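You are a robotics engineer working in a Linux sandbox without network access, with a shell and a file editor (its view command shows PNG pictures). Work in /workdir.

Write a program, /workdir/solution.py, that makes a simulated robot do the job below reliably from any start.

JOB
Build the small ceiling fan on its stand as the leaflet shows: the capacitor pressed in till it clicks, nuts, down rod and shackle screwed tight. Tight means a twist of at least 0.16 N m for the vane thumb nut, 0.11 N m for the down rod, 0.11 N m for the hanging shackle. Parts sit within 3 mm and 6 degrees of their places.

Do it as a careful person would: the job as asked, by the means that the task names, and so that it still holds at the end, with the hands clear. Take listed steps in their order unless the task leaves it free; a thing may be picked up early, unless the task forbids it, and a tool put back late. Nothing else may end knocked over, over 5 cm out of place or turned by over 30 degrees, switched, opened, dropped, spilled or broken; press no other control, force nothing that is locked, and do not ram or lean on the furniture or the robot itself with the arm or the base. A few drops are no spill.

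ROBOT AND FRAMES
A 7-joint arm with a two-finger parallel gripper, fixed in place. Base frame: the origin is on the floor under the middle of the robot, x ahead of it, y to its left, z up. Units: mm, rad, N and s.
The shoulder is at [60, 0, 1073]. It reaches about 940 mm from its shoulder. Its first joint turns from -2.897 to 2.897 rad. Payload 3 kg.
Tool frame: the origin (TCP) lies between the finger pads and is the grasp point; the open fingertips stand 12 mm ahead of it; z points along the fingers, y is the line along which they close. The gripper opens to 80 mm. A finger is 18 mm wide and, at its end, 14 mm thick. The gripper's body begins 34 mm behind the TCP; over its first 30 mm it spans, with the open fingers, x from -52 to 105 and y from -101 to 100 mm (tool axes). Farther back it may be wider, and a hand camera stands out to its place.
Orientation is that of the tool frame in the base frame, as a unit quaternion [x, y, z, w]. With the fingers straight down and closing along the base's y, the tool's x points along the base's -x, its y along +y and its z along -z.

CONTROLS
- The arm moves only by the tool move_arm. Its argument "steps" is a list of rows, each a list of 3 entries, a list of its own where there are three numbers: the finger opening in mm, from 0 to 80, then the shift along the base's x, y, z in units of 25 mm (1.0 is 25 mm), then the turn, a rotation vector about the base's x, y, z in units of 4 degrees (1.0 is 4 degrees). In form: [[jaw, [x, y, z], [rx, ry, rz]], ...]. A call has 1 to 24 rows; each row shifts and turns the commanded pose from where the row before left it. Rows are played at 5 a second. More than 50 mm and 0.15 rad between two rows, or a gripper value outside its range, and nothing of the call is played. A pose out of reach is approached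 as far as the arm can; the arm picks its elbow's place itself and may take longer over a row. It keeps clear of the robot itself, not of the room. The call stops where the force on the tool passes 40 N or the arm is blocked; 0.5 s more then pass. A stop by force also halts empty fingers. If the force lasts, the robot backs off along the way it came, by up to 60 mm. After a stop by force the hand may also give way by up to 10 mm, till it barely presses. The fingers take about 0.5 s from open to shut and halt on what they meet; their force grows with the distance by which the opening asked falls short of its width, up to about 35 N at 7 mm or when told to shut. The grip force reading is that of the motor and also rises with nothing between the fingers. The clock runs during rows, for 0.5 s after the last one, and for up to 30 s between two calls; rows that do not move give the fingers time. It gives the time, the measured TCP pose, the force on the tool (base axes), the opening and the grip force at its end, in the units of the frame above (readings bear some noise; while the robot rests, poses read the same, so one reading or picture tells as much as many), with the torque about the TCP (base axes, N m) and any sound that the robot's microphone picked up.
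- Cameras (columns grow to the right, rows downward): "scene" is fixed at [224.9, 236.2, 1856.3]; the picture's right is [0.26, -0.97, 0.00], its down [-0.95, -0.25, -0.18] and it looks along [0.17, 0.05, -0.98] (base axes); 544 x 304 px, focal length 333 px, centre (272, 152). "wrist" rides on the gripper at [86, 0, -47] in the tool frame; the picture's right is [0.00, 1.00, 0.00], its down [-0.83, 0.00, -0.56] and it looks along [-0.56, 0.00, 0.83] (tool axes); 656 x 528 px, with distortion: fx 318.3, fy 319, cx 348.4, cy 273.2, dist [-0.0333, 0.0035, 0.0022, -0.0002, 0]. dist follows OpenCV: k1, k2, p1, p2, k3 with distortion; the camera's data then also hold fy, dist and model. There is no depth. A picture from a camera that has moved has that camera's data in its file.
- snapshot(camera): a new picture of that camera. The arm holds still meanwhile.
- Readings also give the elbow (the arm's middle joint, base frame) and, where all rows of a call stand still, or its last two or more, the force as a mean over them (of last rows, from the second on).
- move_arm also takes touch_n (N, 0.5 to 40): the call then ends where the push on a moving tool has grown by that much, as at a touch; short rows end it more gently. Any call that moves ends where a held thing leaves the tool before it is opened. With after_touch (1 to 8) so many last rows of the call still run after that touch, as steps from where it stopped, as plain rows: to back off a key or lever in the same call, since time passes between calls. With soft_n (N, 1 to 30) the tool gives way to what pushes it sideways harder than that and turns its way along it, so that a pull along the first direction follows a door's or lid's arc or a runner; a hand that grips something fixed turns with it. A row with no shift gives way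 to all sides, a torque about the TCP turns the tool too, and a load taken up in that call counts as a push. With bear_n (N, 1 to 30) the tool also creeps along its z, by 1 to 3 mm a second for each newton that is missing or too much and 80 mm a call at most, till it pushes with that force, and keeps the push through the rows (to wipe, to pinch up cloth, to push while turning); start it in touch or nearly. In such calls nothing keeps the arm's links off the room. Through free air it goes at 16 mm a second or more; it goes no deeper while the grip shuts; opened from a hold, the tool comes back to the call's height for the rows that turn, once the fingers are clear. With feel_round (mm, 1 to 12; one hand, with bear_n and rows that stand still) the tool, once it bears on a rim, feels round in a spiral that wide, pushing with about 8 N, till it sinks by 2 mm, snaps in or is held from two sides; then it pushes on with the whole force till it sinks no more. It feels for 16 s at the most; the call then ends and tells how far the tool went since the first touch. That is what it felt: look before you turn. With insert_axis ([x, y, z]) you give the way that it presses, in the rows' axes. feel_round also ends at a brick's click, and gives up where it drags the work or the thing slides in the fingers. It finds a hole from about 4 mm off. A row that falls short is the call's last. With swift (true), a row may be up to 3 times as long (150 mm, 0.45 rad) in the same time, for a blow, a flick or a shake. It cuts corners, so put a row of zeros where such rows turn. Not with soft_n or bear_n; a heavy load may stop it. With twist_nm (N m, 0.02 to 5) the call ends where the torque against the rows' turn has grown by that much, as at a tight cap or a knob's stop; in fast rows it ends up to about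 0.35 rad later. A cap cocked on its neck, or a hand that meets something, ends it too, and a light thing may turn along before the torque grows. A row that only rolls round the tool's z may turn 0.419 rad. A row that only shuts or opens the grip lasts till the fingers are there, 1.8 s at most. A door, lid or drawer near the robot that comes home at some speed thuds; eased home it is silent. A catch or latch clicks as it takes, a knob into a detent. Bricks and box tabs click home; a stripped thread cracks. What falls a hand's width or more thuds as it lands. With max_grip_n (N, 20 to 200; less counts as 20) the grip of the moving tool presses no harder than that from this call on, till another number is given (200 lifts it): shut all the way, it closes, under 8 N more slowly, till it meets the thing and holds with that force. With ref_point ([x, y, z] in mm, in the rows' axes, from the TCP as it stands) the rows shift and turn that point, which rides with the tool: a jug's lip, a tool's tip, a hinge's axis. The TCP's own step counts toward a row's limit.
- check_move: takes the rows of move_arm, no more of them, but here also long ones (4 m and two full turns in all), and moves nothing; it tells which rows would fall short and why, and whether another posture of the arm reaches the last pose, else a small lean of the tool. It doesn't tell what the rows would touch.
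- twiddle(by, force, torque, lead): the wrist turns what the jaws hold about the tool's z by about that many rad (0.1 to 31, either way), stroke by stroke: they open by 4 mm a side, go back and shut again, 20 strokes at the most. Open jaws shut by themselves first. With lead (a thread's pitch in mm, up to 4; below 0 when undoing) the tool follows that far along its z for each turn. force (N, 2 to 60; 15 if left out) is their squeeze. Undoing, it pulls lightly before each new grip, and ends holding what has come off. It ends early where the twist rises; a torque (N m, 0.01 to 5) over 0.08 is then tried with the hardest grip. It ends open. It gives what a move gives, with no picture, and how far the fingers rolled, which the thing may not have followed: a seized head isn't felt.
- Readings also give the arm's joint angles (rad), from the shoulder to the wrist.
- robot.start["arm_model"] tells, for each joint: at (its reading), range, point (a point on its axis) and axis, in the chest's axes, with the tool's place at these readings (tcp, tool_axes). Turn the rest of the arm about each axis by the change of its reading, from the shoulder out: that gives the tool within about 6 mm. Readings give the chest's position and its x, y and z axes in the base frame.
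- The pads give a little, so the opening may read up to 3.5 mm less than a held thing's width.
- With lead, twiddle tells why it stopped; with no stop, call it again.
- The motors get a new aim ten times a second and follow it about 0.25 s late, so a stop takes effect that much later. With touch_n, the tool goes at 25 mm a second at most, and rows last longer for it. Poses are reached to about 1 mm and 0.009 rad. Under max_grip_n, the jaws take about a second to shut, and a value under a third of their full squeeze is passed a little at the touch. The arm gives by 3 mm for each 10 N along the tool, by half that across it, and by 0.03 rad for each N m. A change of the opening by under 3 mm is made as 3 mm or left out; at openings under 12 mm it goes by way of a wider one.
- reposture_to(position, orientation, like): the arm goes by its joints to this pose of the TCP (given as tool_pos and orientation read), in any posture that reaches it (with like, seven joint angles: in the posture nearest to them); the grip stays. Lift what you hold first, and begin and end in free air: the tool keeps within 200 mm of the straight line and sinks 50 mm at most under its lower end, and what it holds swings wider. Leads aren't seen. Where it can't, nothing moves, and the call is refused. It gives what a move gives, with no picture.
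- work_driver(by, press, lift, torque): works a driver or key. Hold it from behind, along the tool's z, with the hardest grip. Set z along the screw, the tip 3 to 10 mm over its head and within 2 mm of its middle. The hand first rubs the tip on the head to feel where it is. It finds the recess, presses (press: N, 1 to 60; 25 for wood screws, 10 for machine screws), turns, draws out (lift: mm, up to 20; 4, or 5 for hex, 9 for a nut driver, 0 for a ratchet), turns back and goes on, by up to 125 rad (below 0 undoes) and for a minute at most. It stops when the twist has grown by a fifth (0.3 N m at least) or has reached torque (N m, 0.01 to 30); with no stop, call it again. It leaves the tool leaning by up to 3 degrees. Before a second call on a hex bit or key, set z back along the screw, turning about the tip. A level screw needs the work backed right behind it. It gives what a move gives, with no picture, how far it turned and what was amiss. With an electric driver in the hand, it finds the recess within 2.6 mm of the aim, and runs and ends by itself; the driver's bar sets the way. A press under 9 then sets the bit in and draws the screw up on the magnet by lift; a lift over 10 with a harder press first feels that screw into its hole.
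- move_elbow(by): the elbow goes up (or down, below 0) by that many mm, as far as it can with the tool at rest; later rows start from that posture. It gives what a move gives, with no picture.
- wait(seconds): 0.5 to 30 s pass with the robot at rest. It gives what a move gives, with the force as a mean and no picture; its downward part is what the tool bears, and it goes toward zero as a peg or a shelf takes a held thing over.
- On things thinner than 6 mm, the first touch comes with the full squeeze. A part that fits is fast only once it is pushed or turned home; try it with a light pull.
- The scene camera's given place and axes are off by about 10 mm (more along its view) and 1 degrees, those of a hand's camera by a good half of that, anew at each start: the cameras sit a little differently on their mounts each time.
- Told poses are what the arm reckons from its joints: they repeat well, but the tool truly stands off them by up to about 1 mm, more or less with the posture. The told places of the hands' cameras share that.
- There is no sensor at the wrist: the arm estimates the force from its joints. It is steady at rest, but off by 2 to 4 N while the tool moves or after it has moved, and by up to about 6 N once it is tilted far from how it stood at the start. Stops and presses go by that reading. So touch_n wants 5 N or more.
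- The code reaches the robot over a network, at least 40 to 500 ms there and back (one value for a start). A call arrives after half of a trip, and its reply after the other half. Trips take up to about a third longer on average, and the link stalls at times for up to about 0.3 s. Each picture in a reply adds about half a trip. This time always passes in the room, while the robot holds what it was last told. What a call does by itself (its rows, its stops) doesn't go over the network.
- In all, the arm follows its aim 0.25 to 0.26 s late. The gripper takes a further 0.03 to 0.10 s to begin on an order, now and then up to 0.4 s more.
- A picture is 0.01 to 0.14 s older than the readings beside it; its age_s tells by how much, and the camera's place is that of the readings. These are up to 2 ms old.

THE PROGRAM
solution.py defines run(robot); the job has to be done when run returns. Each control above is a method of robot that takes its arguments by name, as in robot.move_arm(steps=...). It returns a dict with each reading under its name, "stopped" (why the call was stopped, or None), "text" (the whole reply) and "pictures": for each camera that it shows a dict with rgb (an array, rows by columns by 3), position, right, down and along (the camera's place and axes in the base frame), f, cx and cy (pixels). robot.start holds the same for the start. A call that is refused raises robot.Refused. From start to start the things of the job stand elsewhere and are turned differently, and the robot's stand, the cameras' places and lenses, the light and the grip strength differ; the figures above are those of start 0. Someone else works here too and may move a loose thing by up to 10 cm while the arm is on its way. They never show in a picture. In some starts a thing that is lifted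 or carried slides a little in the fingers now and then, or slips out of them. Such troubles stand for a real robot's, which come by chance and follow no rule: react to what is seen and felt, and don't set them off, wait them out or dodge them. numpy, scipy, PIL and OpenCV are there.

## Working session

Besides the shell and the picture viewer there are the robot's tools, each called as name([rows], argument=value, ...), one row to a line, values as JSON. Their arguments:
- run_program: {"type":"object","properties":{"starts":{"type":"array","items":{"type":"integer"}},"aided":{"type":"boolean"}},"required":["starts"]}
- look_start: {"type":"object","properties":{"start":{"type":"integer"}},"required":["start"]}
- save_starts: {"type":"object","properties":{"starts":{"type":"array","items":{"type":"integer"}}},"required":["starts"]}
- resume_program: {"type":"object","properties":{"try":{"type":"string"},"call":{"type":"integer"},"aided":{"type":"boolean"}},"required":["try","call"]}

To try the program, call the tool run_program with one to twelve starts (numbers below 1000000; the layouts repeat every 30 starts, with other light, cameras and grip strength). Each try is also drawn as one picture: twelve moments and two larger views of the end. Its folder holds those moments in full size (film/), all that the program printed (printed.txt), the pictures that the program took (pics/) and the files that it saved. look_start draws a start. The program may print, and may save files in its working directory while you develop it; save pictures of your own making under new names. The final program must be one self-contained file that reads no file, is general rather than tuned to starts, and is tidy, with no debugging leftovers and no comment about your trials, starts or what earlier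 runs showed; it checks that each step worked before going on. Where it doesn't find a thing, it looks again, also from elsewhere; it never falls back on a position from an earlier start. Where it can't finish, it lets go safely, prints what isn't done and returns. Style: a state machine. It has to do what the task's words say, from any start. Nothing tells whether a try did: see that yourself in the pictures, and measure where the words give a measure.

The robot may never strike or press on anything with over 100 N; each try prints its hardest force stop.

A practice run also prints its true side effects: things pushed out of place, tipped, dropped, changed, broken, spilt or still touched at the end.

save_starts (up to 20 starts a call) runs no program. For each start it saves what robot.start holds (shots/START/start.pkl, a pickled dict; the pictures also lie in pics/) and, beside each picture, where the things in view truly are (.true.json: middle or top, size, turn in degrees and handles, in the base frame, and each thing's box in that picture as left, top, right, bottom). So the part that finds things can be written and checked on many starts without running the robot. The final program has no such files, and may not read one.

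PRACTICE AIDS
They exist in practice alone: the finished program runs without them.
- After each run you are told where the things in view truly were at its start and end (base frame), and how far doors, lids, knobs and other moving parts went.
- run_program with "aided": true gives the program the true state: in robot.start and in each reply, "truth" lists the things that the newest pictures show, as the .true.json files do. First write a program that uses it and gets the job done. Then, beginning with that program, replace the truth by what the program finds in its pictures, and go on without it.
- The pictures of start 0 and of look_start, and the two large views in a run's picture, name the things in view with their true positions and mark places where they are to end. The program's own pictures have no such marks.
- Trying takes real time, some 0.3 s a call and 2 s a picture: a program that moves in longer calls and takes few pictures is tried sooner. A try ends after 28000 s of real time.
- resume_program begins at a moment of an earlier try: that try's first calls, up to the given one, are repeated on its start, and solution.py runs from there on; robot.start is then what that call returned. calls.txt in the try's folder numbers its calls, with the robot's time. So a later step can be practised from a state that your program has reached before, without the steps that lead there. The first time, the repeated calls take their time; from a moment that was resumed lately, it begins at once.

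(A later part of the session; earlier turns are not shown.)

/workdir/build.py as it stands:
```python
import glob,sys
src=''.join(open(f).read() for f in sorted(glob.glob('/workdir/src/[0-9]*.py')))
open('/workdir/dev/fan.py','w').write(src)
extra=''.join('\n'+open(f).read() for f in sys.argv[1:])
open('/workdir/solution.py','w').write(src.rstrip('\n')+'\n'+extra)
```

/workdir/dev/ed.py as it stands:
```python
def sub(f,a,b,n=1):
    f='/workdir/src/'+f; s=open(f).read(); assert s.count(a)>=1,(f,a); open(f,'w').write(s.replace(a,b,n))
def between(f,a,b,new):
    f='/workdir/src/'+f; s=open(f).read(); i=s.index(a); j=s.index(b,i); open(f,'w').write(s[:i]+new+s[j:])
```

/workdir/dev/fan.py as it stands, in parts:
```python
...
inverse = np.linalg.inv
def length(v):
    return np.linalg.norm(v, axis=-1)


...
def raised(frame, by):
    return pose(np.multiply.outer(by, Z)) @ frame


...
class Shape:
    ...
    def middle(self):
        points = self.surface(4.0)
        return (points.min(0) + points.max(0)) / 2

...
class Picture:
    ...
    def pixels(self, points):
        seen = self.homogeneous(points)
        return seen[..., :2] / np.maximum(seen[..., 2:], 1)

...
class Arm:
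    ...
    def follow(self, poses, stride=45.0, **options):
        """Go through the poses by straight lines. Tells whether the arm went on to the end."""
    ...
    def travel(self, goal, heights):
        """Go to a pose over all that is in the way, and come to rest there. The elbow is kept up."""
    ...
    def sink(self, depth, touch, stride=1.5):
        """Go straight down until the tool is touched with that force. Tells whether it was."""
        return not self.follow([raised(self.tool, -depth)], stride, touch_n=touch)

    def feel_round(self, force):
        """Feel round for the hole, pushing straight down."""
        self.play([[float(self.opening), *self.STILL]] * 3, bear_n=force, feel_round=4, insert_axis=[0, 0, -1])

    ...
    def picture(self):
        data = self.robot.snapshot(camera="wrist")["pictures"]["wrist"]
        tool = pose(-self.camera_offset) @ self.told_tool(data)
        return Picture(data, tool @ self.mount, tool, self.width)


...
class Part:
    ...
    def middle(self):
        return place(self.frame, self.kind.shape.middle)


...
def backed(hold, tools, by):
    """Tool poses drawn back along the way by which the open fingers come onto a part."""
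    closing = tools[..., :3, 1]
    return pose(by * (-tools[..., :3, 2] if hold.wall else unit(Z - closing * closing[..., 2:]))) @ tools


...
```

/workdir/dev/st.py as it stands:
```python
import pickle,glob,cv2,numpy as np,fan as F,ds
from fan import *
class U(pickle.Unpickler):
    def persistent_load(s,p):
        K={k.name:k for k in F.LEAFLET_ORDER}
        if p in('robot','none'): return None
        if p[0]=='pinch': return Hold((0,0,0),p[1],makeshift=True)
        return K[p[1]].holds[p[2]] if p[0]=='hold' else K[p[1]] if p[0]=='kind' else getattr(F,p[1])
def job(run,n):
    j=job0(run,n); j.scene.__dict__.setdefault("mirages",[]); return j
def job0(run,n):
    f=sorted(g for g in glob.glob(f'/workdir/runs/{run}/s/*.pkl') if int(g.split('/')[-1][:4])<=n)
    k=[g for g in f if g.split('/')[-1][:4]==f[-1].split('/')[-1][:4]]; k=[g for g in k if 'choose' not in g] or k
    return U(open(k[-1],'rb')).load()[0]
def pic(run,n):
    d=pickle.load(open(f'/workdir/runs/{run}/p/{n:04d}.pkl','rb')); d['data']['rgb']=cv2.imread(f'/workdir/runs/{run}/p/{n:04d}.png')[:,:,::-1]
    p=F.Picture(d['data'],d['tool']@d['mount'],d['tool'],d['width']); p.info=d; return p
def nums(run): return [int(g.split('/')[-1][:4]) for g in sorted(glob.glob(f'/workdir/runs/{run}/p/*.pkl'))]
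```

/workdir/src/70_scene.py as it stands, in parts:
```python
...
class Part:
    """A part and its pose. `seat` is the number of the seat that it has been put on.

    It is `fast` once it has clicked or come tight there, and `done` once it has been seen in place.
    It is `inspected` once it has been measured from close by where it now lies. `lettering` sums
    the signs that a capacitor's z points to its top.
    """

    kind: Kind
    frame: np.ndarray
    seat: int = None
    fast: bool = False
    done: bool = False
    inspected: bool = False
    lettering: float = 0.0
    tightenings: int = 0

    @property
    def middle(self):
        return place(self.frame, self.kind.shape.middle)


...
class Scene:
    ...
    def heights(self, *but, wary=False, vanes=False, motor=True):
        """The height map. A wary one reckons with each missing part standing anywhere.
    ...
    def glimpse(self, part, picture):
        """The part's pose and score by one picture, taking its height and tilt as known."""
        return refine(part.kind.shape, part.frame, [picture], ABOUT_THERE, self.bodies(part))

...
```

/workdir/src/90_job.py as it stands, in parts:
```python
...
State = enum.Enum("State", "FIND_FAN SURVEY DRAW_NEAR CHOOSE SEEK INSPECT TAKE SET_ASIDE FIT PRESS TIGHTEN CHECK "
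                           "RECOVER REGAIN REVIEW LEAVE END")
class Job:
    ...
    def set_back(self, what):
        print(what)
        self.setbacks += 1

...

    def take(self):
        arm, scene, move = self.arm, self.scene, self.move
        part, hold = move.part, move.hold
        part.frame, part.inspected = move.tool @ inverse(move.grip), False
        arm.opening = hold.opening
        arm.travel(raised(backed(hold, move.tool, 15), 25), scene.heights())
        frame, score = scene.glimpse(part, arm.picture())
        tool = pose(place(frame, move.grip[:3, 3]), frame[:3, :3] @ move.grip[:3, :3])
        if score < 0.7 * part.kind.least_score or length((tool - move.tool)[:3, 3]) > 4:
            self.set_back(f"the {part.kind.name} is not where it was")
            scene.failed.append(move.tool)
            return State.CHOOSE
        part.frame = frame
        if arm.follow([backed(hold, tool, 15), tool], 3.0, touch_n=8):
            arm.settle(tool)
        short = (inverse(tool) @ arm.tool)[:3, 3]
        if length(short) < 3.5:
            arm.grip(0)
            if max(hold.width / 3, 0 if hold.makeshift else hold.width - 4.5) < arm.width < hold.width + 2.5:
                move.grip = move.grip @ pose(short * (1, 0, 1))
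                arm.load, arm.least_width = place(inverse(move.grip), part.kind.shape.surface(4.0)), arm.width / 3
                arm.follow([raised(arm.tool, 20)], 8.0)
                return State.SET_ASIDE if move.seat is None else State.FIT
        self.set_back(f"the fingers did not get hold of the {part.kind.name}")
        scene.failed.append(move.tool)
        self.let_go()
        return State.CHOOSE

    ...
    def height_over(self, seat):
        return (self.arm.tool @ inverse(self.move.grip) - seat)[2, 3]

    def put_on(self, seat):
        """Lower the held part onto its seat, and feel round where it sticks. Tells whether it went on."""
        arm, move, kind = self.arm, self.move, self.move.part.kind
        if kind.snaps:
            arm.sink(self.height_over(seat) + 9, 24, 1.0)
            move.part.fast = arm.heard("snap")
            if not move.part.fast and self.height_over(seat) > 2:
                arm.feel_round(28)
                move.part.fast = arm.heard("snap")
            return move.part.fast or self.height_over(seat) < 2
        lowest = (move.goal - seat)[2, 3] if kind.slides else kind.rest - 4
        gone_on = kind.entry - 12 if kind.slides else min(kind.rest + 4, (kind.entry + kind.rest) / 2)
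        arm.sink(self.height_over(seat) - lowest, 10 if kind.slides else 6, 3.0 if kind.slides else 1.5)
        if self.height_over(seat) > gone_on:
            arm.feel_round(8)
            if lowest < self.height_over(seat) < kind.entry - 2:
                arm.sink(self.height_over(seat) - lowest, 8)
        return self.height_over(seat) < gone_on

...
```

```bash
cd /workdir; sed -n '104,135p' runs/024_start39/log.txt | cut -c1-190; echo; grep -n -B3 -A3 "not where" runs/024_start56/log.txt | cut -c1-150 | head -40; echo; grep -B4 -A3 "not where\|thud" runs/024_start66/log.txt | cut -c1-150
```

```text
345 t=1267 cpu=77 CHECK thumb nut [545. 613. 831.] t0
    seen check [-0.21 -0.1   0.  ] [ 0.  0. -0.] score 0.73
    on fan [-0.1   0.24  0.26] tilt 0.4
350 t=1279 cpu=79 INSPECT capacitor [620. 212. 758.] t90
358 t=1300 cpu=82 TAKE capacitor [620. 213. 758.] t90 H0 lean 2/2 cost 14.0 seat None let 29
    seen take [-0.56  0.06  0.  ] [-0.   0.   0.1] score 0.73
    .361 move {'touch_n': 8} p [620.1 222.  764.3] F [ 0.3  2.  -1.3] T0.05 w 28.1 j3 0.23 j7 -0.84 
367 t=1318 cpu=82 SET_ASIDE capacitor [619. 213. 758.] t90
    .369 move {'touch_n': 5} p [591.9 266.6 764.4] F [-0.8  2.  -1. ] T0.16 w 18.7 j3 0.25 j7 -0.84 stopped in row 13: touch
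371 t=1327 cpu=83 INSPECT capacitor [592. 258. 758.] t90
378 t=1344 cpu=86 TAKE capacitor [591. 257. 758.] t90 H0 lean 38/52 cost 8.2 seat None let 61
    seen take [-1.26 -1.71  0.  ] [ 0.  0. -2.] score 0.10
!! the capacitor is not where it was
380 t=1350 cpu=87 INSPECT capacitor [591. 257. 758.] t90
382 t=1356 cpu=88 SEEK 
397 t=1399 cpu=94 INSPECT capacitor [632. 210. 758.] t90
404 t=1418 cpu=97 TAKE capacitor [631. 210. 758.] t90 H0 lean 42/48 cost 9.0 seat None let 115
    seen take [-1.28 -0.4  -0.  ] [0.  0.  0.5] score 0.75
    .407 move {'touch_n': 8} p [618.7 218.5 764.6] F [ 0.4  0.  -0.6] T0.23 w 28.9 j3 0.14 j7 -0.72 
413 t=1436 cpu=97 SET_ASIDE capacitor [630. 209. 758.] t90
    .414 move  p [583.4 315.6 839.9] F [ 0.1  0.  -0.5] T0.00 w 0.0 j3 0.58 j7 -1.42 stopped in row 18: the held thing left the tool
!! set_aside: the part has slipped out of the fingers
414 t=1441 cpu=98 RECOVER 
    .416 move  p [583.7 315.2 879.9] F [0.1 0.5 0.2] T0.01 w 10.1 j3 0.61 j7 -1.43 heard: thud, thud, thud, thud
416 t=1444 cpu=98 REGAIN 
    .424 elbow
427 t=1475 cpu=98 SEEK 
!! no capacitor can be taken
550 t=1870 cpu=153 SEEK 
!! no capacitor can be taken
663 t=2229 cpu=198 SEEK 
!! no capacitor can be taken

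76-256 t=836 cpu=62 INSPECT thumb nut [802. 378. 747.] t0
77-265 t=857 cpu=63 TAKE thumb nut [802. 378. 747.] t0 H0 lean 28/28 cost 4.2 seat 1 let 0
78-    seen take [ 0.21 -0.41 -0.  ] [0. 0. 0.] score 0.31
79:!! the thumb nut is not where it was
80-268 t=867 cpu=64 INSPECT thumb nut [802. 378. 747.] t0
81-275 t=881 cpu=65 TAKE thumb nut [802. 378. 747.] t0 H0 lean 28/28 cost 8.2 seat 1 let 0
82-    seen take [-0.05 -0.34 -0.  ] [0. 0. 0.] score 0.33
83:!! the thumb nut is not where it was
84-278 t=890 cpu=65 INSPECT thumb nut [802. 378. 747.] t0
85-285 t=904 cpu=67 TAKE thumb nut [802. 378. 747.] t0 H0 lean 32/32 cost 11.8 seat 1 let 0
86-    seen take [-0.2   0.14 -0.  ] [-0.  0.  0.] score 0.38
87:!! the thumb nut is not where it was
88-288 t=914 cpu=67 INSPECT thumb nut [802. 378. 747.] t0
89-295 t=928 cpu=68 TAKE thumb nut [802. 378. 747.] t0 H0 lean 28/28 cost 16.2 seat 1 let 0
90-    seen take [ 0.07 -0.29 -0.  ] [0. 0. 0.] score 0.27
91:!! the thumb nut is not where it was
92-298 t=937 cpu=68 INSPECT thumb nut [802. 378. 747.] t0
93-305 t=952 cpu=70 TAKE thumb nut [802. 378. 747.] t0 H0 lean 32/32 cost 19.8 seat 1 let 0
94-    seen take [-0.18 -0.16 -0.  ] [-0.  0.  0.] score 0.36
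95:!! the thumb nut is not where it was
96-308 t=961 cpu=70 INSPECT thumb nut [802. 378. 747.] t0
97-315 t=976 cpu=71 TAKE thumb nut [802. 378. 747.] t0 H0 lean 28/28 cost 24.2 seat 1 let 0
98-    seen take [-0.06 -0.54 -0.  ] [ 0. -0.  0.] score 0.29
99:!! the thumb nut is not where it was
100-318 t=986 cpu=72 INSPECT thumb nut [802. 378. 747.] t0
101-325 t=1000 cpu=73 TAKE thumb nut [802. 378. 747.] t0 H0 lean 32/32 cost 27.8 seat 1 let 0
102-    seen take [-0.3   0.22  0.  ] [ 0. -0.  0.] score 0.35
103:!! the thumb nut is not where it was
104-328 t=1010 cpu=73 INSPECT thumb nut [802. 378. 747.] t0
105-335 t=1025 cpu=75 TAKE thumb nut [802. 378. 747.] t0 H0 lean 28/28 cost 32.2 seat 1 let 0
106-    seen take [-0.16 -0.47 -0.  ] [ 0. -0.  0.] score 0.27
107:!! the thumb nut is not where it was
108-338 t=1034 cpu=75 INSPECT thumb nut [802. 378. 747.] t0
109-345 t=1049 cpu=76 TAKE thumb nut [802. 378. 747.] t0 H0 lean 32/32 cost 35.8 seat 1 let 0
110-    seen take [-0.26  0.08  0.  ] [-0.  0.  0.] score 0.38
111:!! the thumb nut is not where it was
112-348 t=1058 cpu=77 INSPECT thumb nut [802. 378. 747.] t0
113-355 t=1073 cpu=78 TAKE thumb nut [802. 378. 747.] t0 H0 lean 32/32 cost 39.8 seat 1 let 0
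114-    seen take [ 0.02 -0.05 -0.  ] [-0. -0.  0.] score 0.35
115:!! the thumb nut is not where it was

    .236 move {'touch_n': 5} p [830.1 -13.  809.2] F [-0.9 -1.   0.2] T0.03 w 30.4 j3 -0.23 j7 -0.15 stopped in row 14: touch
238 t=924 cpu=66 INSPECT thumb nut [806. 379. 747.] t0
245 t=941 cpu=67 TAKE thumb nut [807. 379. 747.] t0 H0 lean 28/28 cost 7.8 seat 1 let 0
    seen take [0. 0. 0.] [ 0.  0. -0.] score 0.00
!! the thumb nut is not where it was
247 t=948 cpu=68 INSPECT thumb nut [807. 379. 747.] t0
254 t=965 cpu=69 TAKE thumb nut [807. 379. 747.] t0 H0 lean 28/28 cost 11.8 seat 1 let 0
    seen take [0. 0. 0.] [ 0.  0. -0.] score 0.00
!! the thumb nut is not where it was
256 t=972 cpu=69 INSPECT thumb nut [807. 379. 747.] t0
263 t=988 cpu=71 TAKE thumb nut [807. 379. 747.] t0 H0 lean 40/40 cost 15.7 seat 1 let 0
    seen take [ 0.46  0.48 -0.  ] [-0.  0. -0.] score 0.60
--
442 t=1683 cpu=91 FIT motor canopy [830. -13. 774.] t0
    grip: part moved in hand [-0.17  0.35  0.09] [ 0.4 -0.  -0. ] score 0.82
    seen fit [ 0.7  -0.19 -0.17] [-0. -0. -0.] score 0.74
    .450 move {'touch_n': 10} p [580.  485.  978.6] F [-0.3 -2.4  1.6] T-0.11 w 31.2 j3 0.45 j7 -0.71 stopped in row 11: touch
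    .451 move  p [580.1 485.  978.6] F [ 0.  -2.   2.1] T-0.11 w 41.0 j3 0.45 j7 -0.71 heard: thud
452 t=1700 cpu=91 CHECK motor canopy [580. 486. 943.] t1
    seen check [ 0.02 -0.07  0.  ] [ 0. -0. -0.] score 0.80
    on fan [ 0.17  0.58 -0.51] tilt 0.0
```

```bash
cd /workdir; grep -h "CHECK \(motor canopy\|sleeve\|ceiling\)" runs/02[2-4]*/log.txt | sed 's/.*CHECK //' | awk '{k=$1; z=$(NF-1); gsub(/[^0-9.]/,"",z); a[k]=a[k]" "int(z)} END{for(k in a) print k, a[k]}'; grep -c thud runs/02[1-4]*/log.txt | grep -v ":0"; sed -n '/INSPECT down rod/,/INSPECT motor can/p' runs/024_start63/log.txt | cut -c1-170 | head -24; grep -B3 -A8 "slipped" runs/024_start63/log.txt | cut -c1-140
cd dev; cat > t44.py <<'EOF'
from st import *
ims=[]
for run,n in (('024_start56',268),('024_start56',278),('024_start66',247)):
    J=job(run,n-1); p=J.move.part; P=pic(run,n); c=P.pixels(p.middle[None])[0].astype(int)
    im=P.rgb.astype(np.uint8)[max(c[1]-80,0):c[1]+80,max(c[0]-100,0):c[0]+100]; ims.append(cv2.resize(im,(500,400)))
cv2.imwrite('../view/a.png',np.hstack(ims)[:,:,::-1])
EOF
python t44.py
```

```text
motor  917 916 913 916 915 915 916 915 917 916 917 915 943
ceiling  942 942 942 989 940 935 942 942 940 987 942 943 939
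sleeve  934 936 933 934 936 936 936 936 905 936 936 937 936
runs/021_start23/log.txt:1
runs/024_start39/log.txt:1
runs/024_start66/log.txt:1
446 t=1517 cpu=102 INSPECT down rod [ 674. -520.  832.] t0
454 t=1540 cpu=104 TAKE down rod [ 673. -520.  832.] t0 H0 lean 12/12 cost 0.9 seat 0 let 0
    seen take [-0.44 -0.22  0.  ] [0. 0. 0.] score 0.67
    .457 move {'touch_n': 8} p [ 671.  -520.1  894.5] F [4.2 1.  1.9] T0.13 w 26.2 j3 0.04 j7 -0.60 
463 t=1557 cpu=104 FIT down rod [ 673. -520.  832.] t0
    grip: part moved in hand [-0.18  0.14 -0.35] [ 0.6  0.4 -0.1] score 0.61
    seen fit [ 0.12 -0.2   0.  ] [ 0.  -0.  -0.1] score 0.76
    .470 move {'touch_n': 6} p [ 666.6 -121.9  976. ] F [3.5 2.7 1.5] T0.12 w 17.5 j3 0.34 j7 -1.09 stopped in row 5: touch
    .471 move {'bear_n': 8, 'feel_round': 4, 'insert_axis': [0, 0, -1]} p [ 667.1 -121.1  974.7] F [1.1 1.1 8.3] T0.07 w 17.5 j3 0.33 j7 -1.09 the tool went since the fir
!! the down rod did not go on
    grip: part moved in hand [0.1  0.05 0.2 ] [-0.3  0.1  0.1] score 0.63
    seen fit [-0.03  0.02  0.  ] [ 0.  -0.  -0.1] score 0.76
    .479 move {'touch_n': 6} p [ 665.9 -122.6  969.5] F [ 3.6  0.7 -1. ] T0.24 w 17.5 j3 0.32 j7 -1.08 stopped in row 8: touch
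481 t=1602 cpu=105 TIGHTEN down rod [ 667. -122.  906.] t0
    .483 move {'touch_n': 8} p [ 666.4 -122.5  968.7] F [3.  2.1 0.7] T0.03 w 26.6 j3 0.24 j7 -0.66 
    .488 twid {'by': 31, 'lead': 1.5, 'force': 30, 'torque': 0.22999999999999998} p [ 667.  -121.2  962.1] F [3.2 1.4 1.3] T0.12 w 28.9 j3 -0.28 j7 1.66 fingers rolled: 2
    .489 twid {'by': 31, 'lead': 1.5, 'force': 30, 'torque': 0.22999999999999998} p [ 666.9 -121.4  957. ] F [3.4 2.  1. ] T0.09 w 28.5 j3 0.11 j7 -1.35 fingers rolled: 1
490 t=1756 cpu=105 CHECK down rod [ 667. -122.  906.] t0
    seen check [-0.24  0.21  0.  ] [-0. -0.  0.] score 0.73
    on fan [ 0.3  -0.84  0.08] tilt 0.3
496 t=1771 cpu=106 INSPECT motor canopy [ 658. -423.  782.] t0
    .111 move {'touch_n': 8} p [521.9 279.7 775.2] F [3.5 2.7 2.9] T0.04 w 31.2 j3 0.07 j7 0.43 
117 t=329 cpu=46 FIT vane [573. 282. 766.] t0
    .118 move  p [570.8 233.5 809.8] F [1.6 2.  3.7] T0.10 w 0.0 j3 0.07 j7 0.17 stopped in row 5: the held thing left the tool
!! fit: the part has slipped out of the fingers
118 t=331 cpu=46 RECOVER 
120 t=334 cpu=46 REGAIN 
130 t=360 cpu=47 SEEK 
146 t=410 cpu=56 INSPECT vane [595. 259. 755.] t8
153 t=431 cpu=58 TAKE vane [595. 260. 755.] t8 H0 lean 12/8 cost 1.9 seat 1 let 0
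    seen take [-0.15  0.08  0.  ] [ 0. -0.  0.] score 0.78
    .156 move {'touch_n': 8} p [544.9 248.8 767. ] F [0.5 1.  2.5] T0.07 w 31.2 j3 0.21 j7 0.11 
    .162 move  p [544.6 248.9 779.6] F [ 1.1 -0.4  0.3] T0.14 w 0.0 j3 0.20 j7 0.13 stopped in row 2: the held thing left the tool
!! take: the part has slipped out of the fingers
162 t=448 cpu=58 RECOVER 
164 t=452 cpu=58 REGAIN 
174 t=478 cpu=59 SEEK 
190 t=529 cpu=67 INSPECT vane [595. 260. 755.] t9
197 t=547 cpu=68 TAKE vane [595. 260. 755.] t9 H0 lean 12/8 cost 3.9 seat 1 let 0
    seen take [ 0.95 -4.25  0.  ] [-0.  -0.  -2.4] score 0.07
!! the vane is not where it was
199 t=553 cpu=68 INSPECT vane [595. 260. 755.] t9
```

View /workdir/view/a.png

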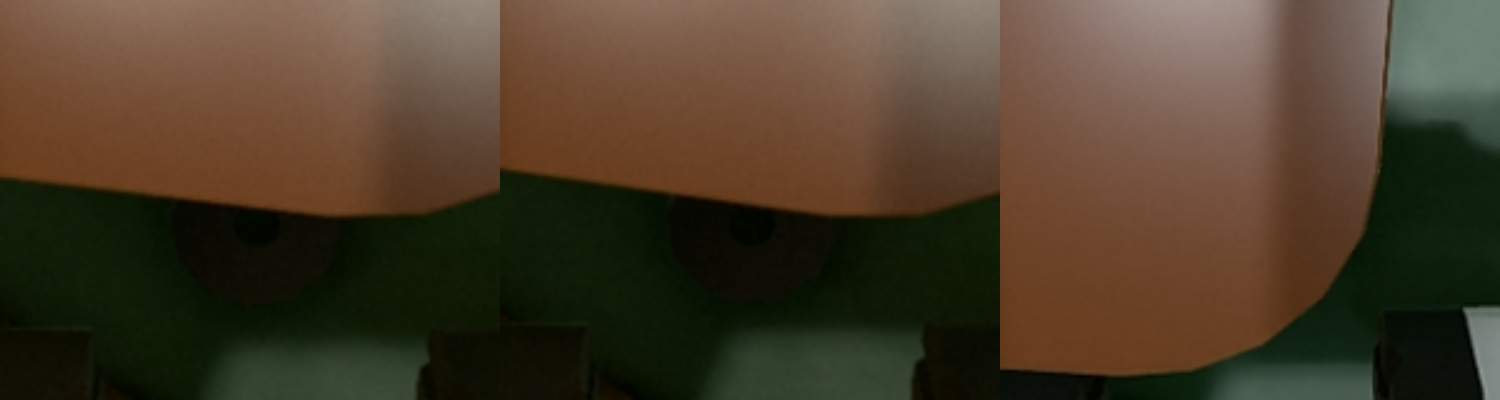

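```bash
cd /workdir/dev; cat > e1.py <<'EOF'
from ed import *
between('90_job.py','    def take(self):','        if arm.follow([backed(hold, tool, 15), tool]','''    def take(self):
        """Grip the part and lift it. If a last look does not show it, it is first inspected once more."""
        arm, scene, move = self.arm, self.scene, self.move
        part, hold = move.part, move.hold
        part.frame, part.inspected = move.tool @ inverse(move.grip), False
        arm.opening = hold.opening
        arm.travel(raised(backed(hold, move.tool, 15), 25), scene.heights())
        frame, score = scene.glimpse(part, arm.picture())
        shows = score > 0.7 * part.kind.least_score and length((frame @ move.grip - move.tool)[:3, 3]) < 4
        part.doubted = not (shows or part.doubted)
        if part.doubted:
            self.set_back(f"the {part.kind.name} does not show where it was")
            return State.CHOOSE
        part.frame = frame if shows else part.frame
        tool = part.frame @ move.grip
''')
sub('70_scene.py','''    It is `inspected` once it has been measured from close by where it now lies. `lettering` sums
    the signs that a capacitor's z points to its top.
''','''    It is `inspected` once it has been measured from close by where it now lies, and `doubted` if it
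    then did not show under the hand. `lettering` sums the signs that a capacitor's z points to its top.
''')
sub('70_scene.py','''    inspected: bool = False
''','''    inspected: bool = False
    doubted: bool = False
''')
sub('90_job.py','''        if self.height_over(seat) > gone_on:
            arm.feel_round(8)
            if lowest < self.height_over(seat) < kind.entry - 2:
                arm.sink(self.height_over(seat) - lowest, 8)
''','''        if sticks := self.height_over(seat) > gone_on:
            arm.feel_round(8)
        if (sticks or kind.slides) and lowest + 3 < self.height_over(seat) < kind.entry - 2:
            arm.sink(self.height_over(seat) - lowest, 8, 3.0 if kind.slides else 1.5)
''')
EOF
python e1.py; cd ..; python build.py dev/wrap.py; grep -h "fingers rolled" runs/024_start63/log.txt | head -3 | cut -c1-330; sed -n '/199 t=553/,+8p' runs/024_start63/log.txt | cut -c1-150; grep -A12 "INSPECT shackle" runs/024_start63/log.txt | cut -c1-150 | head -34
```

```text
    .281 twid {'by': 31, 'lead': 1.0, 'force': 15.0, 'torque': 0.28} p [ 703.  -189.   839.8] F [1.2 2.6 1.4] T-0.09 w 35.7 j3 -0.45 j7 1.90 fingers rolled: 18.675 | strokes: 7
    .283 twid {'by': 31, 'lead': 1.0, 'force': 15.0, 'torque': 0.28} p [ 702.9 -189.2  838.8] F [ 3.6 -0.4  1.2] T-0.05 w 36.5 j3 0.13 j7 -0.99 fingers rolled: 19.6 | strokes: 10 | stopped: TIGHT
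    .322 twid {'by': 31, 'lead': 1.0, 'force': 15.0, 'torque': 0.28} p [ 592.3 -118.3  840.5] F [-0.1  0.3  2. ] T-0.05 w 37.6 j3 -0.60 j7 2.07 fingers rolled: 18.85 | strokes: 7
199 t=553 cpu=68 INSPECT vane [595. 260. 755.] t9
201 t=557 cpu=69 SEEK 
216 t=603 cpu=76 INSPECT vane [578. 234. 754.] t0
223 t=621 cpu=77 TAKE vane [578. 234. 754.] t0 H1 lean 20/20 cost 4.0 seat 1 let 0
    seen take [-0.11  0.32  0.  ] [-0.   0.   0.1] score 0.82
    .226 move {'touch_n': 8} p [493.5 231.1 763.5] F [3.  0.2 0.2] T0.00 w 31.2 j3 0.26 j7 0.40 
232 t=639 cpu=77 FIT vane [578. 234. 754.] t0
    grip: part moved in hand [-0.07  0.12 -0.1 ] [-0.  -0.3  0.2] score 0.69
    seen fit [ 0.18 -0.01 -0.  ] [ 0.   0.  -0.1] score 0.78
587 t=1976 cpu=122 INSPECT shackle [ 728. -571.  756.] t79
595 t=2008 cpu=128 TAKE shackle [ 728. -571.  756.] t79 H3 lean 31/54 cost 13.8 seat None let 0
    seen take [1.05 0.21 0.  ] [-0.   0.   0.3] score 0.57
    .598 move {'touch_n': 8} p [ 718.  -572.2  777.6] F [7.1 1.3 2.8] T-0.20 w 42.6 j3 0.17 j7 -0.94 
604 t=2031 cpu=129 SET_ASIDE shackle [ 729. -571.  756.] t79
    .607 move {'touch_n': 5} p [ 594.6 -490.1  790.2] F [4.1 2.1 1.8] T0.00 w 30.4 j3 0.19 j7 1.17 stopped in row 12: touch
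609 t=2048 cpu=129 INSPECT shackle [ 613. -485.  775.] t0
615 t=2065 cpu=131 TAKE shackle [ 614. -478.  773.] t0 H0 lean 0/0 cost 0.0 seat 0 let 0
    seen take [-0.13 -0.35 -0.  ] [0.  0.  0.1] score 0.73
    .618 move {'touch_n': 8} p [ 613.6 -478.6  790.7] F [1.6 3.  1.1] T-0.02 w 38.4 j3 0.21 j7 -0.79 
624 t=2081 cpu=131 FIT shackle [ 614. -478.  773.] t0
    grip: part moved in hand [-0.23  0.3  -0.3 ] [ 0.4 -0.1  0. ] score 0.75
    seen fit [-0.27 -0.45 -0.34] [-0. -0. -0.] score 0.58
    .631 move {'touch_n': 6} p [ 666.  -121.9 1017.6] F [2.4 1.  3.5] T0.16 w 29.6 j3 0.48 j7 -0.58 
633 t=2098 cpu=131 TIGHTEN shackle [ 667. -121.  999.] t0
    .635 move {'touch_n': 8} p [ 665.9 -121.2 1018.3] F [3.2 1.4 1.2] T0.03 w 38.8 j3 0.47 j7 -0.58 
    .640 twid {'by': 31, 'lead': 1.5, 'force': 15.0, 'torque': 0.22999999999999998} p [ 666.9 -121.6 1012.6] F [ 3.2  1.9 -1.3] T0.01 w 46.0 j3 -0.15 
    .641 twid {'by': 31, 'lead': 1.5, 'force': 15.0, 'torque': 0.22999999999999998} p [ 667.1 -121.5 1008.1] F [2.7 1.9 0.2] T0.13 w 21.3 j3 0.19 j7 -
    .643 twid {'by': 31, 'lead': 1.5, 'force': 15.0, 'torque': 0.22999999999999998} p [ 667.  -120.8 1007.6] F [5.  1.2 0. ] T-0.04 w 34.2 j3 0.19 j7 
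```

```bash
cd /workdir; tail -9 runs/024_start63/log.txt | cut -c1-330; for r in runs/02[34]*; do grep -A6 "TIGHTEN shackle" $r/log.txt | grep twid | sed 's/.*p \[//' | awk '{$1="";$2="";print}' | cut -c1-200 | sed 's/F \[.*\] T/T/; s/fingers rolled//; s/j3.*j7//' | tr '\n' ';'; echo; done
```

```text
    .640 twid {'by': 31, 'lead': 1.5, 'force': 15.0, 'torque': 0.22999999999999998} p [ 666.9 -121.6 1012.6] F [ 3.2  1.9 -1.3] T0.01 w 46.0 j3 -0.15 j7 1.56 fingers rolled: 17.977 | strokes: 7
    .641 twid {'by': 31, 'lead': 1.5, 'force': 15.0, 'torque': 0.22999999999999998} p [ 667.1 -121.5 1008.1] F [2.7 1.9 0.2] T0.13 w 21.3 j3 0.19 j7 -2.20 fingers rolled: 6.946 | strokes: 4 | stopped: the grip shut on nothing
    .643 twid {'by': 31, 'lead': 1.5, 'force': 15.0, 'torque': 0.22999999999999998} p [ 667.  -120.8 1007.6] F [5.  1.2 0. ] T-0.04 w 34.2 j3 0.19 j7 -2.20 fingers rolled: 0.017 | strokes: 2 | stopped: TIGHT
645 t=2242 cpu=131 CHECK shackle [ 667. -121.  999.] t0
    seen check [0.02 0.12 0.  ] [ 0.   0.  -0.1] score 0.72
    on fan [ 0.14 -0.14 -0.16] tilt 0.3
651 t=2259 cpu=132 REVIEW 
658 t=2279 cpu=134 LEAVE 
END setbacks 4 calls 659 cpu 134 MB 333 done 12

  1012.7] T-0.13 w 45.9  1.92 : 18.5 | strokes: 7;  1008.7] T0.13 w 21.4  -2.21 : 6.597 | strokes: 4 | stopped: the grip shut on nothing;  1008.4] T0.09 w 34.3  -2.21 : 0.0 | strokes: 2 | stopped: TIGHT;
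  1013. ] T-0.05 w 45.8  1.89 : 18.675 | strokes: 7;  1010.5] T-0.12 w 46.2  -0.89 : 6.178 | strokes: 5 | stopped: TIGHT;

  1014.4] T0.11 w 46.7  1.79 : 18.5 | strokes: 7;  1013.9] T0.10 w 46.1  -0.85 : 6.353 | strokes: 5 | stopped: TIGHT;


  1013.7] T-0.05 w 45.8  1.64 : 18.151 | strokes: 7;  1008.7] T0.04 w 21.6  -2.31 : 6.772 | strokes: 4 | stopped: the grip shut on nothing;  1008.2] T-0.05 w 34.3  -2.32 : 0.0 | strokes: 2 | stopped: TIGHT;
  1013.9] T-0.17 w 45.8  1.72 : 18.326 | strokes: 7;  1009.3] T0.09 w 21.4  -2.25 : 6.772 | strokes: 4 | stopped: the grip shut on nothing;  1009. ] T-0.19 w 34.6  -2.26 : 0.0 | strokes: 2 | stopped: TIGHT;
  1013.8] T0.30 w 45.8  1.88 : 18.675 | strokes: 7;  1011.8] T0.20 w 46.0  -0.89 : 6.178 | strokes: 5 | stopped: TIGHT;
  1012.6] T0.01 w 46.0  1.56 : 17.977 | strokes: 7;  1008.1] T0.13 w 21.3  -2.20 : 6.946 | strokes: 4 | stopped: the grip shut on nothing;  1007.6] T-0.04 w 34.2  -2.20 : 0.017 | strokes: 2 | stopped: TIGHT;
  1013. ] T0.07 w 46.0  1.90 : 18.675 | strokes: 7;  1012.1] T0.05 w 46.0  -0.91 : 6.161 | strokes: 5 | stopped: TIGHT;
```

run_program(starts=[59,68,41,42,43,44])

```text
start 59: the program ran to its end; ended at 1900 s after 522 calls; force stops 0; side effects: none; picture: runs/025_start59/film.png
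truly, at the start (base frame, mm): fan motor middle [493.0, 331.0, 785.0], turned -43.0 degrees; fan vane middle [187.0, 594.0, 766.0], turned 42.0 degrees; fan vane middle [244.0, 531.0, 766.0], turned 42.0 degrees; fan vane middle [301.0, 468.0, 766.0], turned 42.0 degrees; motor canopy middle [687.0, 74.0, 782.0], turned 84.0 degrees; rod sleeve middle [742.0, -88.0, 754.0], turned 37.0 degrees; ceiling canopy middle [633.0, -43.0, 772.0], turned 148.0 degrees; vane thumb nut middle [545.0, 32.0, 755.0], turned -145.0 degrees; vane thumb nut middle [569.0, 108.0, 755.0], turned -4.0 degrees; vane thumb nut middle [692.0, 210.0, 755.0], turned 169.0 degrees; capacitor middle [512.0, 59.0, 758.0], turned -19.0 degrees; down rod middle [795.0, 59.0, 832.0], turned -45.0 degrees; hanging shackle middle [740.0, 186.0, 757.0], turned 16.0 degrees; parts board middle [675.0, 59.0, 750.0], turned -45.0 degrees
truly, at the end (base frame, mm): fan motor middle [492.0, 331.0, 785.0], turned -44.0 degrees; fan vane middle [473.0, 504.0, 818.0], turned 106.0 degrees; fan vane middle [412.0, 246.0, 818.0], turned -134.0 degrees; fan vane middle [666.0, 321.0, 818.0], turned -13.0 degrees; motor canopy middle [518.0, 357.0, 846.0], turned 103.0 degrees; rod sleeve middle [517.0, 357.0, 895.0], turned 162.0 degrees; ceiling canopy middle [517.0, 357.0, 934.0], turned -146.0 degrees; vane thumb nut middle [495.0, 430.0, 825.0], turned -44.0 degrees; vane thumb nut middle [465.0, 302.0, 825.0], turned 72.0 degrees; vane thumb nut middle [591.0, 339.0, 825.0], turned -65.0 degrees; down rod middle [517.0, 357.0, 897.0], turned -20.0 degrees; hanging shackle middle [517.0, 357.0, 992.0], turned -179.0 degrees
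END setbacks 0 calls 522 cpu 77 MB 338 done 12

start 68: the program ran to its end; ended at 2176 s after 625 calls; force stops 0; side effects: none; picture: runs/025_start68/film.png
truly, at the start (base frame, mm): fan motor middle [602.0, 358.0, 785.0], turned -45.0 degrees; fan vane middle [223.0, 551.0, 766.0], turned 52.0 degrees; fan vane middle [289.0, 499.0, 766.0], turned 52.0 degrees; fan vane middle [356.0, 446.0, 766.0], turned 52.0 degrees; motor canopy middle [807.0, 114.0, 782.0], turned -31.0 degrees; rod sleeve middle [627.0, 37.0, 763.0], turned 41.0 degrees; ceiling canopy middle [784.0, -130.0, 767.0], turned 106.0 degrees; vane thumb nut middle [867.0, -8.0, 749.0], turned -34.0 degrees; vane thumb nut middle [727.0, -21.0, 755.0], turned -156.0 degrees; capacitor middle [679.0, 20.0, 758.0], turned -22.0 degrees; down rod middle [865.0, 59.0, 832.0], turned -45.0 degrees; hanging shackle middle [591.0, 77.0, 761.0], turned 56.0 degrees; parts board middle [288.0, 496.0, 750.0], turned -38.0 degrees; shower cap pack middle [151.0, 625.0, 749.0], turned -51.0 degrees; sewing kit middle [236.0, 710.0, 748.0], turned -40.0 degrees; cream welcome box right inner wall middle [77.0, 728.0, 741.0], turned to 0.0 degrees (shut 90.0, open 0.0)
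truly, at the end (base frame, mm): fan motor middle [601.0, 358.0, 785.0], turned -45.0 degrees; fan vane middle [588.0, 531.0, 818.0], turned 105.0 degrees; fan vane middle [518.0, 276.0, 818.0], turned -135.0 degrees; fan vane middle [774.0, 343.0, 818.0], turned -15.0 degrees; motor canopy middle [627.0, 383.0, 846.0], turned -11.0 degrees; rod sleeve middle [627.0, 383.0, 895.0], turned 163.0 degrees; ceiling canopy middle [627.0, 383.0, 934.0], turned 24.0 degrees; vane thumb nut middle [608.0, 457.0, 825.0], turned 60.0 degrees; vane thumb nut middle [573.0, 330.0, 825.0], turned -104.0 degrees; vane thumb nut middle [700.0, 363.0, 825.0], turned -18.0 degrees; down rod middle [627.0, 383.0, 897.0], turned 25.0 degrees; hanging shackle middle [627.0, 383.0, 992.0], turned 180.0 degrees
truly, parts that move: cream welcome box right inner wall turns from 90 (shut) to 0 (open) degrees: 0 at the start, 0 to 0 on the way, 0 at the end
END setbacks 3 calls 625 cpu 106 MB 333 done 12

start 41: the program ran to its end; ended at 1784 s after 549 calls; force stops 0; side effects: none; picture: runs/025_start41/film.png
truly, at the start (base frame, mm): fan motor middle [589.0, 490.0, 785.0], turned -45.0 degrees; fan vane middle [231.0, 709.0, 766.0], turned 42.0 degrees; fan vane middle [288.0, 647.0, 766.0], turned 42.0 degrees; fan vane middle [346.0, 584.0, 766.0], turned 42.0 degrees; motor canopy middle [788.0, 260.0, 782.0], turned -45.0 degrees; rod sleeve middle [672.0, 245.0, 763.0], turned -177.0 degrees; ceiling canopy middle [728.0, 62.0, 772.0], turned 130.0 degrees; vane thumb nut middle [766.0, 165.0, 755.0], turned 167.0 degrees; vane thumb nut middle [621.0, 136.0, 749.0], turned -65.0 degrees; vane thumb nut middle [798.0, 387.0, 747.0], turned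 148.0 degrees; capacitor middle [725.0, 200.0, 758.0], turned -22.0 degrees; down rod middle [866.0, 201.0, 832.0], turned -45.0 degrees; hanging shackle middle [694.0, 151.0, 761.0], turned -44.0 degrees; parts board middle [286.0, 645.0, 750.0], turned -48.0 degrees; shower cap pack middle [151.0, 767.0, 749.0], turned -51.0 degrees
truly, at the end (base frame, mm): fan motor middle [567.0, 482.0, 785.0], turned -47.0 degrees; fan vane middle [558.0, 656.0, 818.0], turned 103.0 degrees; fan vane middle [482.0, 402.0, 818.0], turned -137.0 degrees; fan vane middle [740.0, 463.0, 818.0], turned -16.0 degrees; motor canopy middle [593.0, 507.0, 846.0], turned -139.0 degrees; rod sleeve middle [593.0, 507.0, 895.0], turned -124.0 degrees; ceiling canopy middle [593.0, 507.0, 934.0], turned 131.0 degrees; vane thumb nut middle [538.0, 455.0, 825.0], turned 177.0 degrees; vane thumb nut middle [666.0, 485.0, 825.0], turned 91.0 degrees; vane thumb nut middle [576.0, 581.0, 825.0], turned 23.0 degrees; down rod middle [593.0, 507.0, 897.0], turned 3.0 degrees; hanging shackle middle [593.0, 507.0, 992.0], turned -166.0 degrees
END setbacks 0 calls 549 cpu 80 MB 342 done 12

start 42: the program ran to its end; ended at 2414 s after 784 calls; force stops 0; side effects: none; picture: runs/025_start42/film.png
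truly, at the start (base frame, mm): fan motor middle [483.0, 384.0, 785.0], turned -45.0 degrees; fan vane middle [122.0, 610.0, 766.0], turned 45.0 degrees; fan vane middle [181.0, 550.0, 766.0], turned 45.0 degrees; fan vane middle [241.0, 489.0, 766.0], turned 45.0 degrees; motor canopy middle [701.0, 161.0, 782.0], turned 91.0 degrees; rod sleeve middle [587.0, 71.0, 763.0], turned -22.0 degrees; ceiling canopy middle [639.0, -4.0, 772.0], turned -45.0 degrees; vane thumb nut middle [494.0, 136.0, 751.0], turned 142.0 degrees; vane thumb nut middle [475.0, 73.0, 751.0], turned -88.0 degrees; vane thumb nut middle [612.0, 223.0, 755.0], turned 20.0 degrees; capacitor middle [519.0, 59.0, 758.0], turned 77.0 degrees; down rod middle [759.0, 95.0, 832.0], turned -45.0 degrees; hanging shackle middle [823.0, 95.0, 758.0], turned 176.0 degrees
truly, at the end (base frame, mm): fan motor middle [483.0, 384.0, 785.0], turned -45.0 degrees; fan vane middle [469.0, 558.0, 818.0], turned 105.0 degrees; fan vane middle [400.0, 302.0, 818.0], turned -135.0 degrees; fan vane middle [656.0, 369.0, 818.0], turned -15.0 degrees; motor canopy middle [508.0, 410.0, 846.0], turned 113.0 degrees; rod sleeve middle [509.0, 409.0, 895.0], turned 26.0 degrees; ceiling canopy middle [509.0, 410.0, 934.0], turned 27.0 degrees; vane thumb nut middle [455.0, 356.0, 825.0], turned -74.0 degrees; vane thumb nut middle [489.0, 483.0, 825.0], turned 35.0 degrees; vane thumb nut middle [582.0, 390.0, 825.0], turned -27.0 degrees; down rod middle [508.0, 410.0, 897.0], turned -8.0 degrees; hanging shackle middle [508.0, 410.0, 992.0], turned -165.0 degrees
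END setbacks 5 calls 784 cpu 148 MB 340 done 12

start 43: the program ran to its end; ended at 1925 s after 523 calls; force stops 0; side effects: none; picture: runs/025_start43/film.png
truly, at the start (base frame, mm): fan motor middle [589.0, 420.0, 785.0], turned -45.0 degrees; fan vane middle [222.0, 628.0, 766.0], turned 44.0 degrees; fan vane middle [282.0, 567.0, 766.0], turned 44.0 degrees; fan vane middle [341.0, 506.0, 766.0], turned 44.0 degrees; motor canopy middle [788.0, 198.0, 782.0], turned -43.0 degrees; rod sleeve middle [726.0, 140.0, 763.0], turned -72.0 degrees; ceiling canopy middle [812.0, -31.0, 767.0], turned -110.0 degrees; vane thumb nut middle [611.0, 165.0, 755.0], turned 55.0 degrees; vane thumb nut middle [665.0, 78.0, 755.0], turned -57.0 degrees; vane thumb nut middle [751.0, 269.0, 755.0], turned -84.0 degrees; capacitor middle [706.0, 57.0, 758.0], turned -150.0 degrees; down rod middle [868.0, 141.0, 832.0], turned -43.0 degrees; hanging shackle middle [835.0, 105.0, 761.0], turned -22.0 degrees
truly, at the end (base frame, mm): fan motor middle [588.0, 419.0, 785.0], turned -45.0 degrees; fan vane middle [575.0, 593.0, 818.0], turned 105.0 degrees; fan vane middle [506.0, 337.0, 818.0], turned -135.0 degrees; fan vane middle [761.0, 405.0, 818.0], turned -15.0 degrees; motor canopy middle [614.0, 444.0, 846.0], turned -28.0 degrees; rod sleeve middle [614.0, 446.0, 895.0], turned -43.0 degrees; ceiling canopy middle [614.0, 445.0, 934.0], turned -53.0 degrees; vane thumb nut middle [560.0, 391.0, 825.0], turned 61.0 degrees; vane thumb nut middle [594.0, 518.0, 825.0], turned 39.0 degrees; vane thumb nut middle [687.0, 425.0, 825.0], turned -51.0 degrees; down rod middle [614.0, 445.0, 897.0], turned -3.0 degrees; hanging shackle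 middle [614.0, 445.0, 992.0], turned -180.0 degrees
END setbacks 1 calls 523 cpu 78 MB 321 done 12

start 44: the program ran to its end; ended at 2176 s after 634 calls; force stops 0; side effects: none; picture: runs/025_start44/film.png
truly, at the start (base frame, mm): fan motor middle [377.0, 632.0, 785.0], turned -45.0 degrees; fan vane middle [28.0, 842.0, 766.0], turned 45.0 degrees; fan vane middle [87.0, 782.0, 766.0], turned 45.0 degrees; fan vane middle [147.0, 721.0, 766.0], turned 45.0 degrees; motor canopy middle [570.0, 417.0, 782.0], turned 138.0 degrees; rod sleeve middle [468.0, 325.0, 763.0], turned 134.0 degrees; ceiling canopy middle [517.0, 194.0, 772.0], turned 5.0 degrees; vane thumb nut middle [600.0, 310.0, 755.0], turned 110.0 degrees; vane thumb nut middle [412.0, 351.0, 755.0], turned -19.0 degrees; vane thumb nut middle [472.0, 408.0, 755.0], turned -71.0 degrees; capacitor middle [524.0, 325.0, 758.0], turned 154.0 degrees; down rod middle [653.0, 342.0, 832.0], turned -45.0 degrees; hanging shackle middle [697.0, 377.0, 758.0], turned -47.0 degrees; parts board middle [533.0, 342.0, 750.0], turned -45.0 degrees
truly, at the end (base frame, mm): fan motor middle [373.0, 606.0, 785.0], turned -42.0 degrees; fan vane middle [350.0, 778.0, 818.0], turned 108.0 degrees; fan vane middle [295.0, 519.0, 818.0], turned -132.0 degrees; fan vane middle [547.0, 601.0, 818.0], turned -12.0 degrees; motor canopy middle [397.0, 633.0, 846.0], turned 154.0 degrees; rod sleeve middle [398.0, 633.0, 895.0], turned -169.0 degrees; ceiling canopy middle [397.0, 633.0, 934.0], turned 94.0 degrees; vane thumb nut middle [373.0, 705.0, 825.0], turned -7.0 degrees; vane thumb nut middle [347.0, 576.0, 825.0], turned 4.0 degrees; vane thumb nut middle [472.0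, 618.0, 825.0], turned -73.0 degrees; down rod middle [397.0, 633.0, 897.0], turned -12.0 degrees; hanging shackle middle [397.0, 633.0, 992.0], turned -162.0 degrees
truly, parts that move: cream welcome box right inner wall turns from 90 (shut) to 0 (open) degrees: 0 at the start, 0 to 0 on the way, 0 at the end; cream welcome box right wall top turns from 90 (shut) to 0 (open) degrees: 0 at the start, 0 to 0 on the way, 0 at the end
END setbacks 2 calls 634 cpu 102 MB 332 done 12
```

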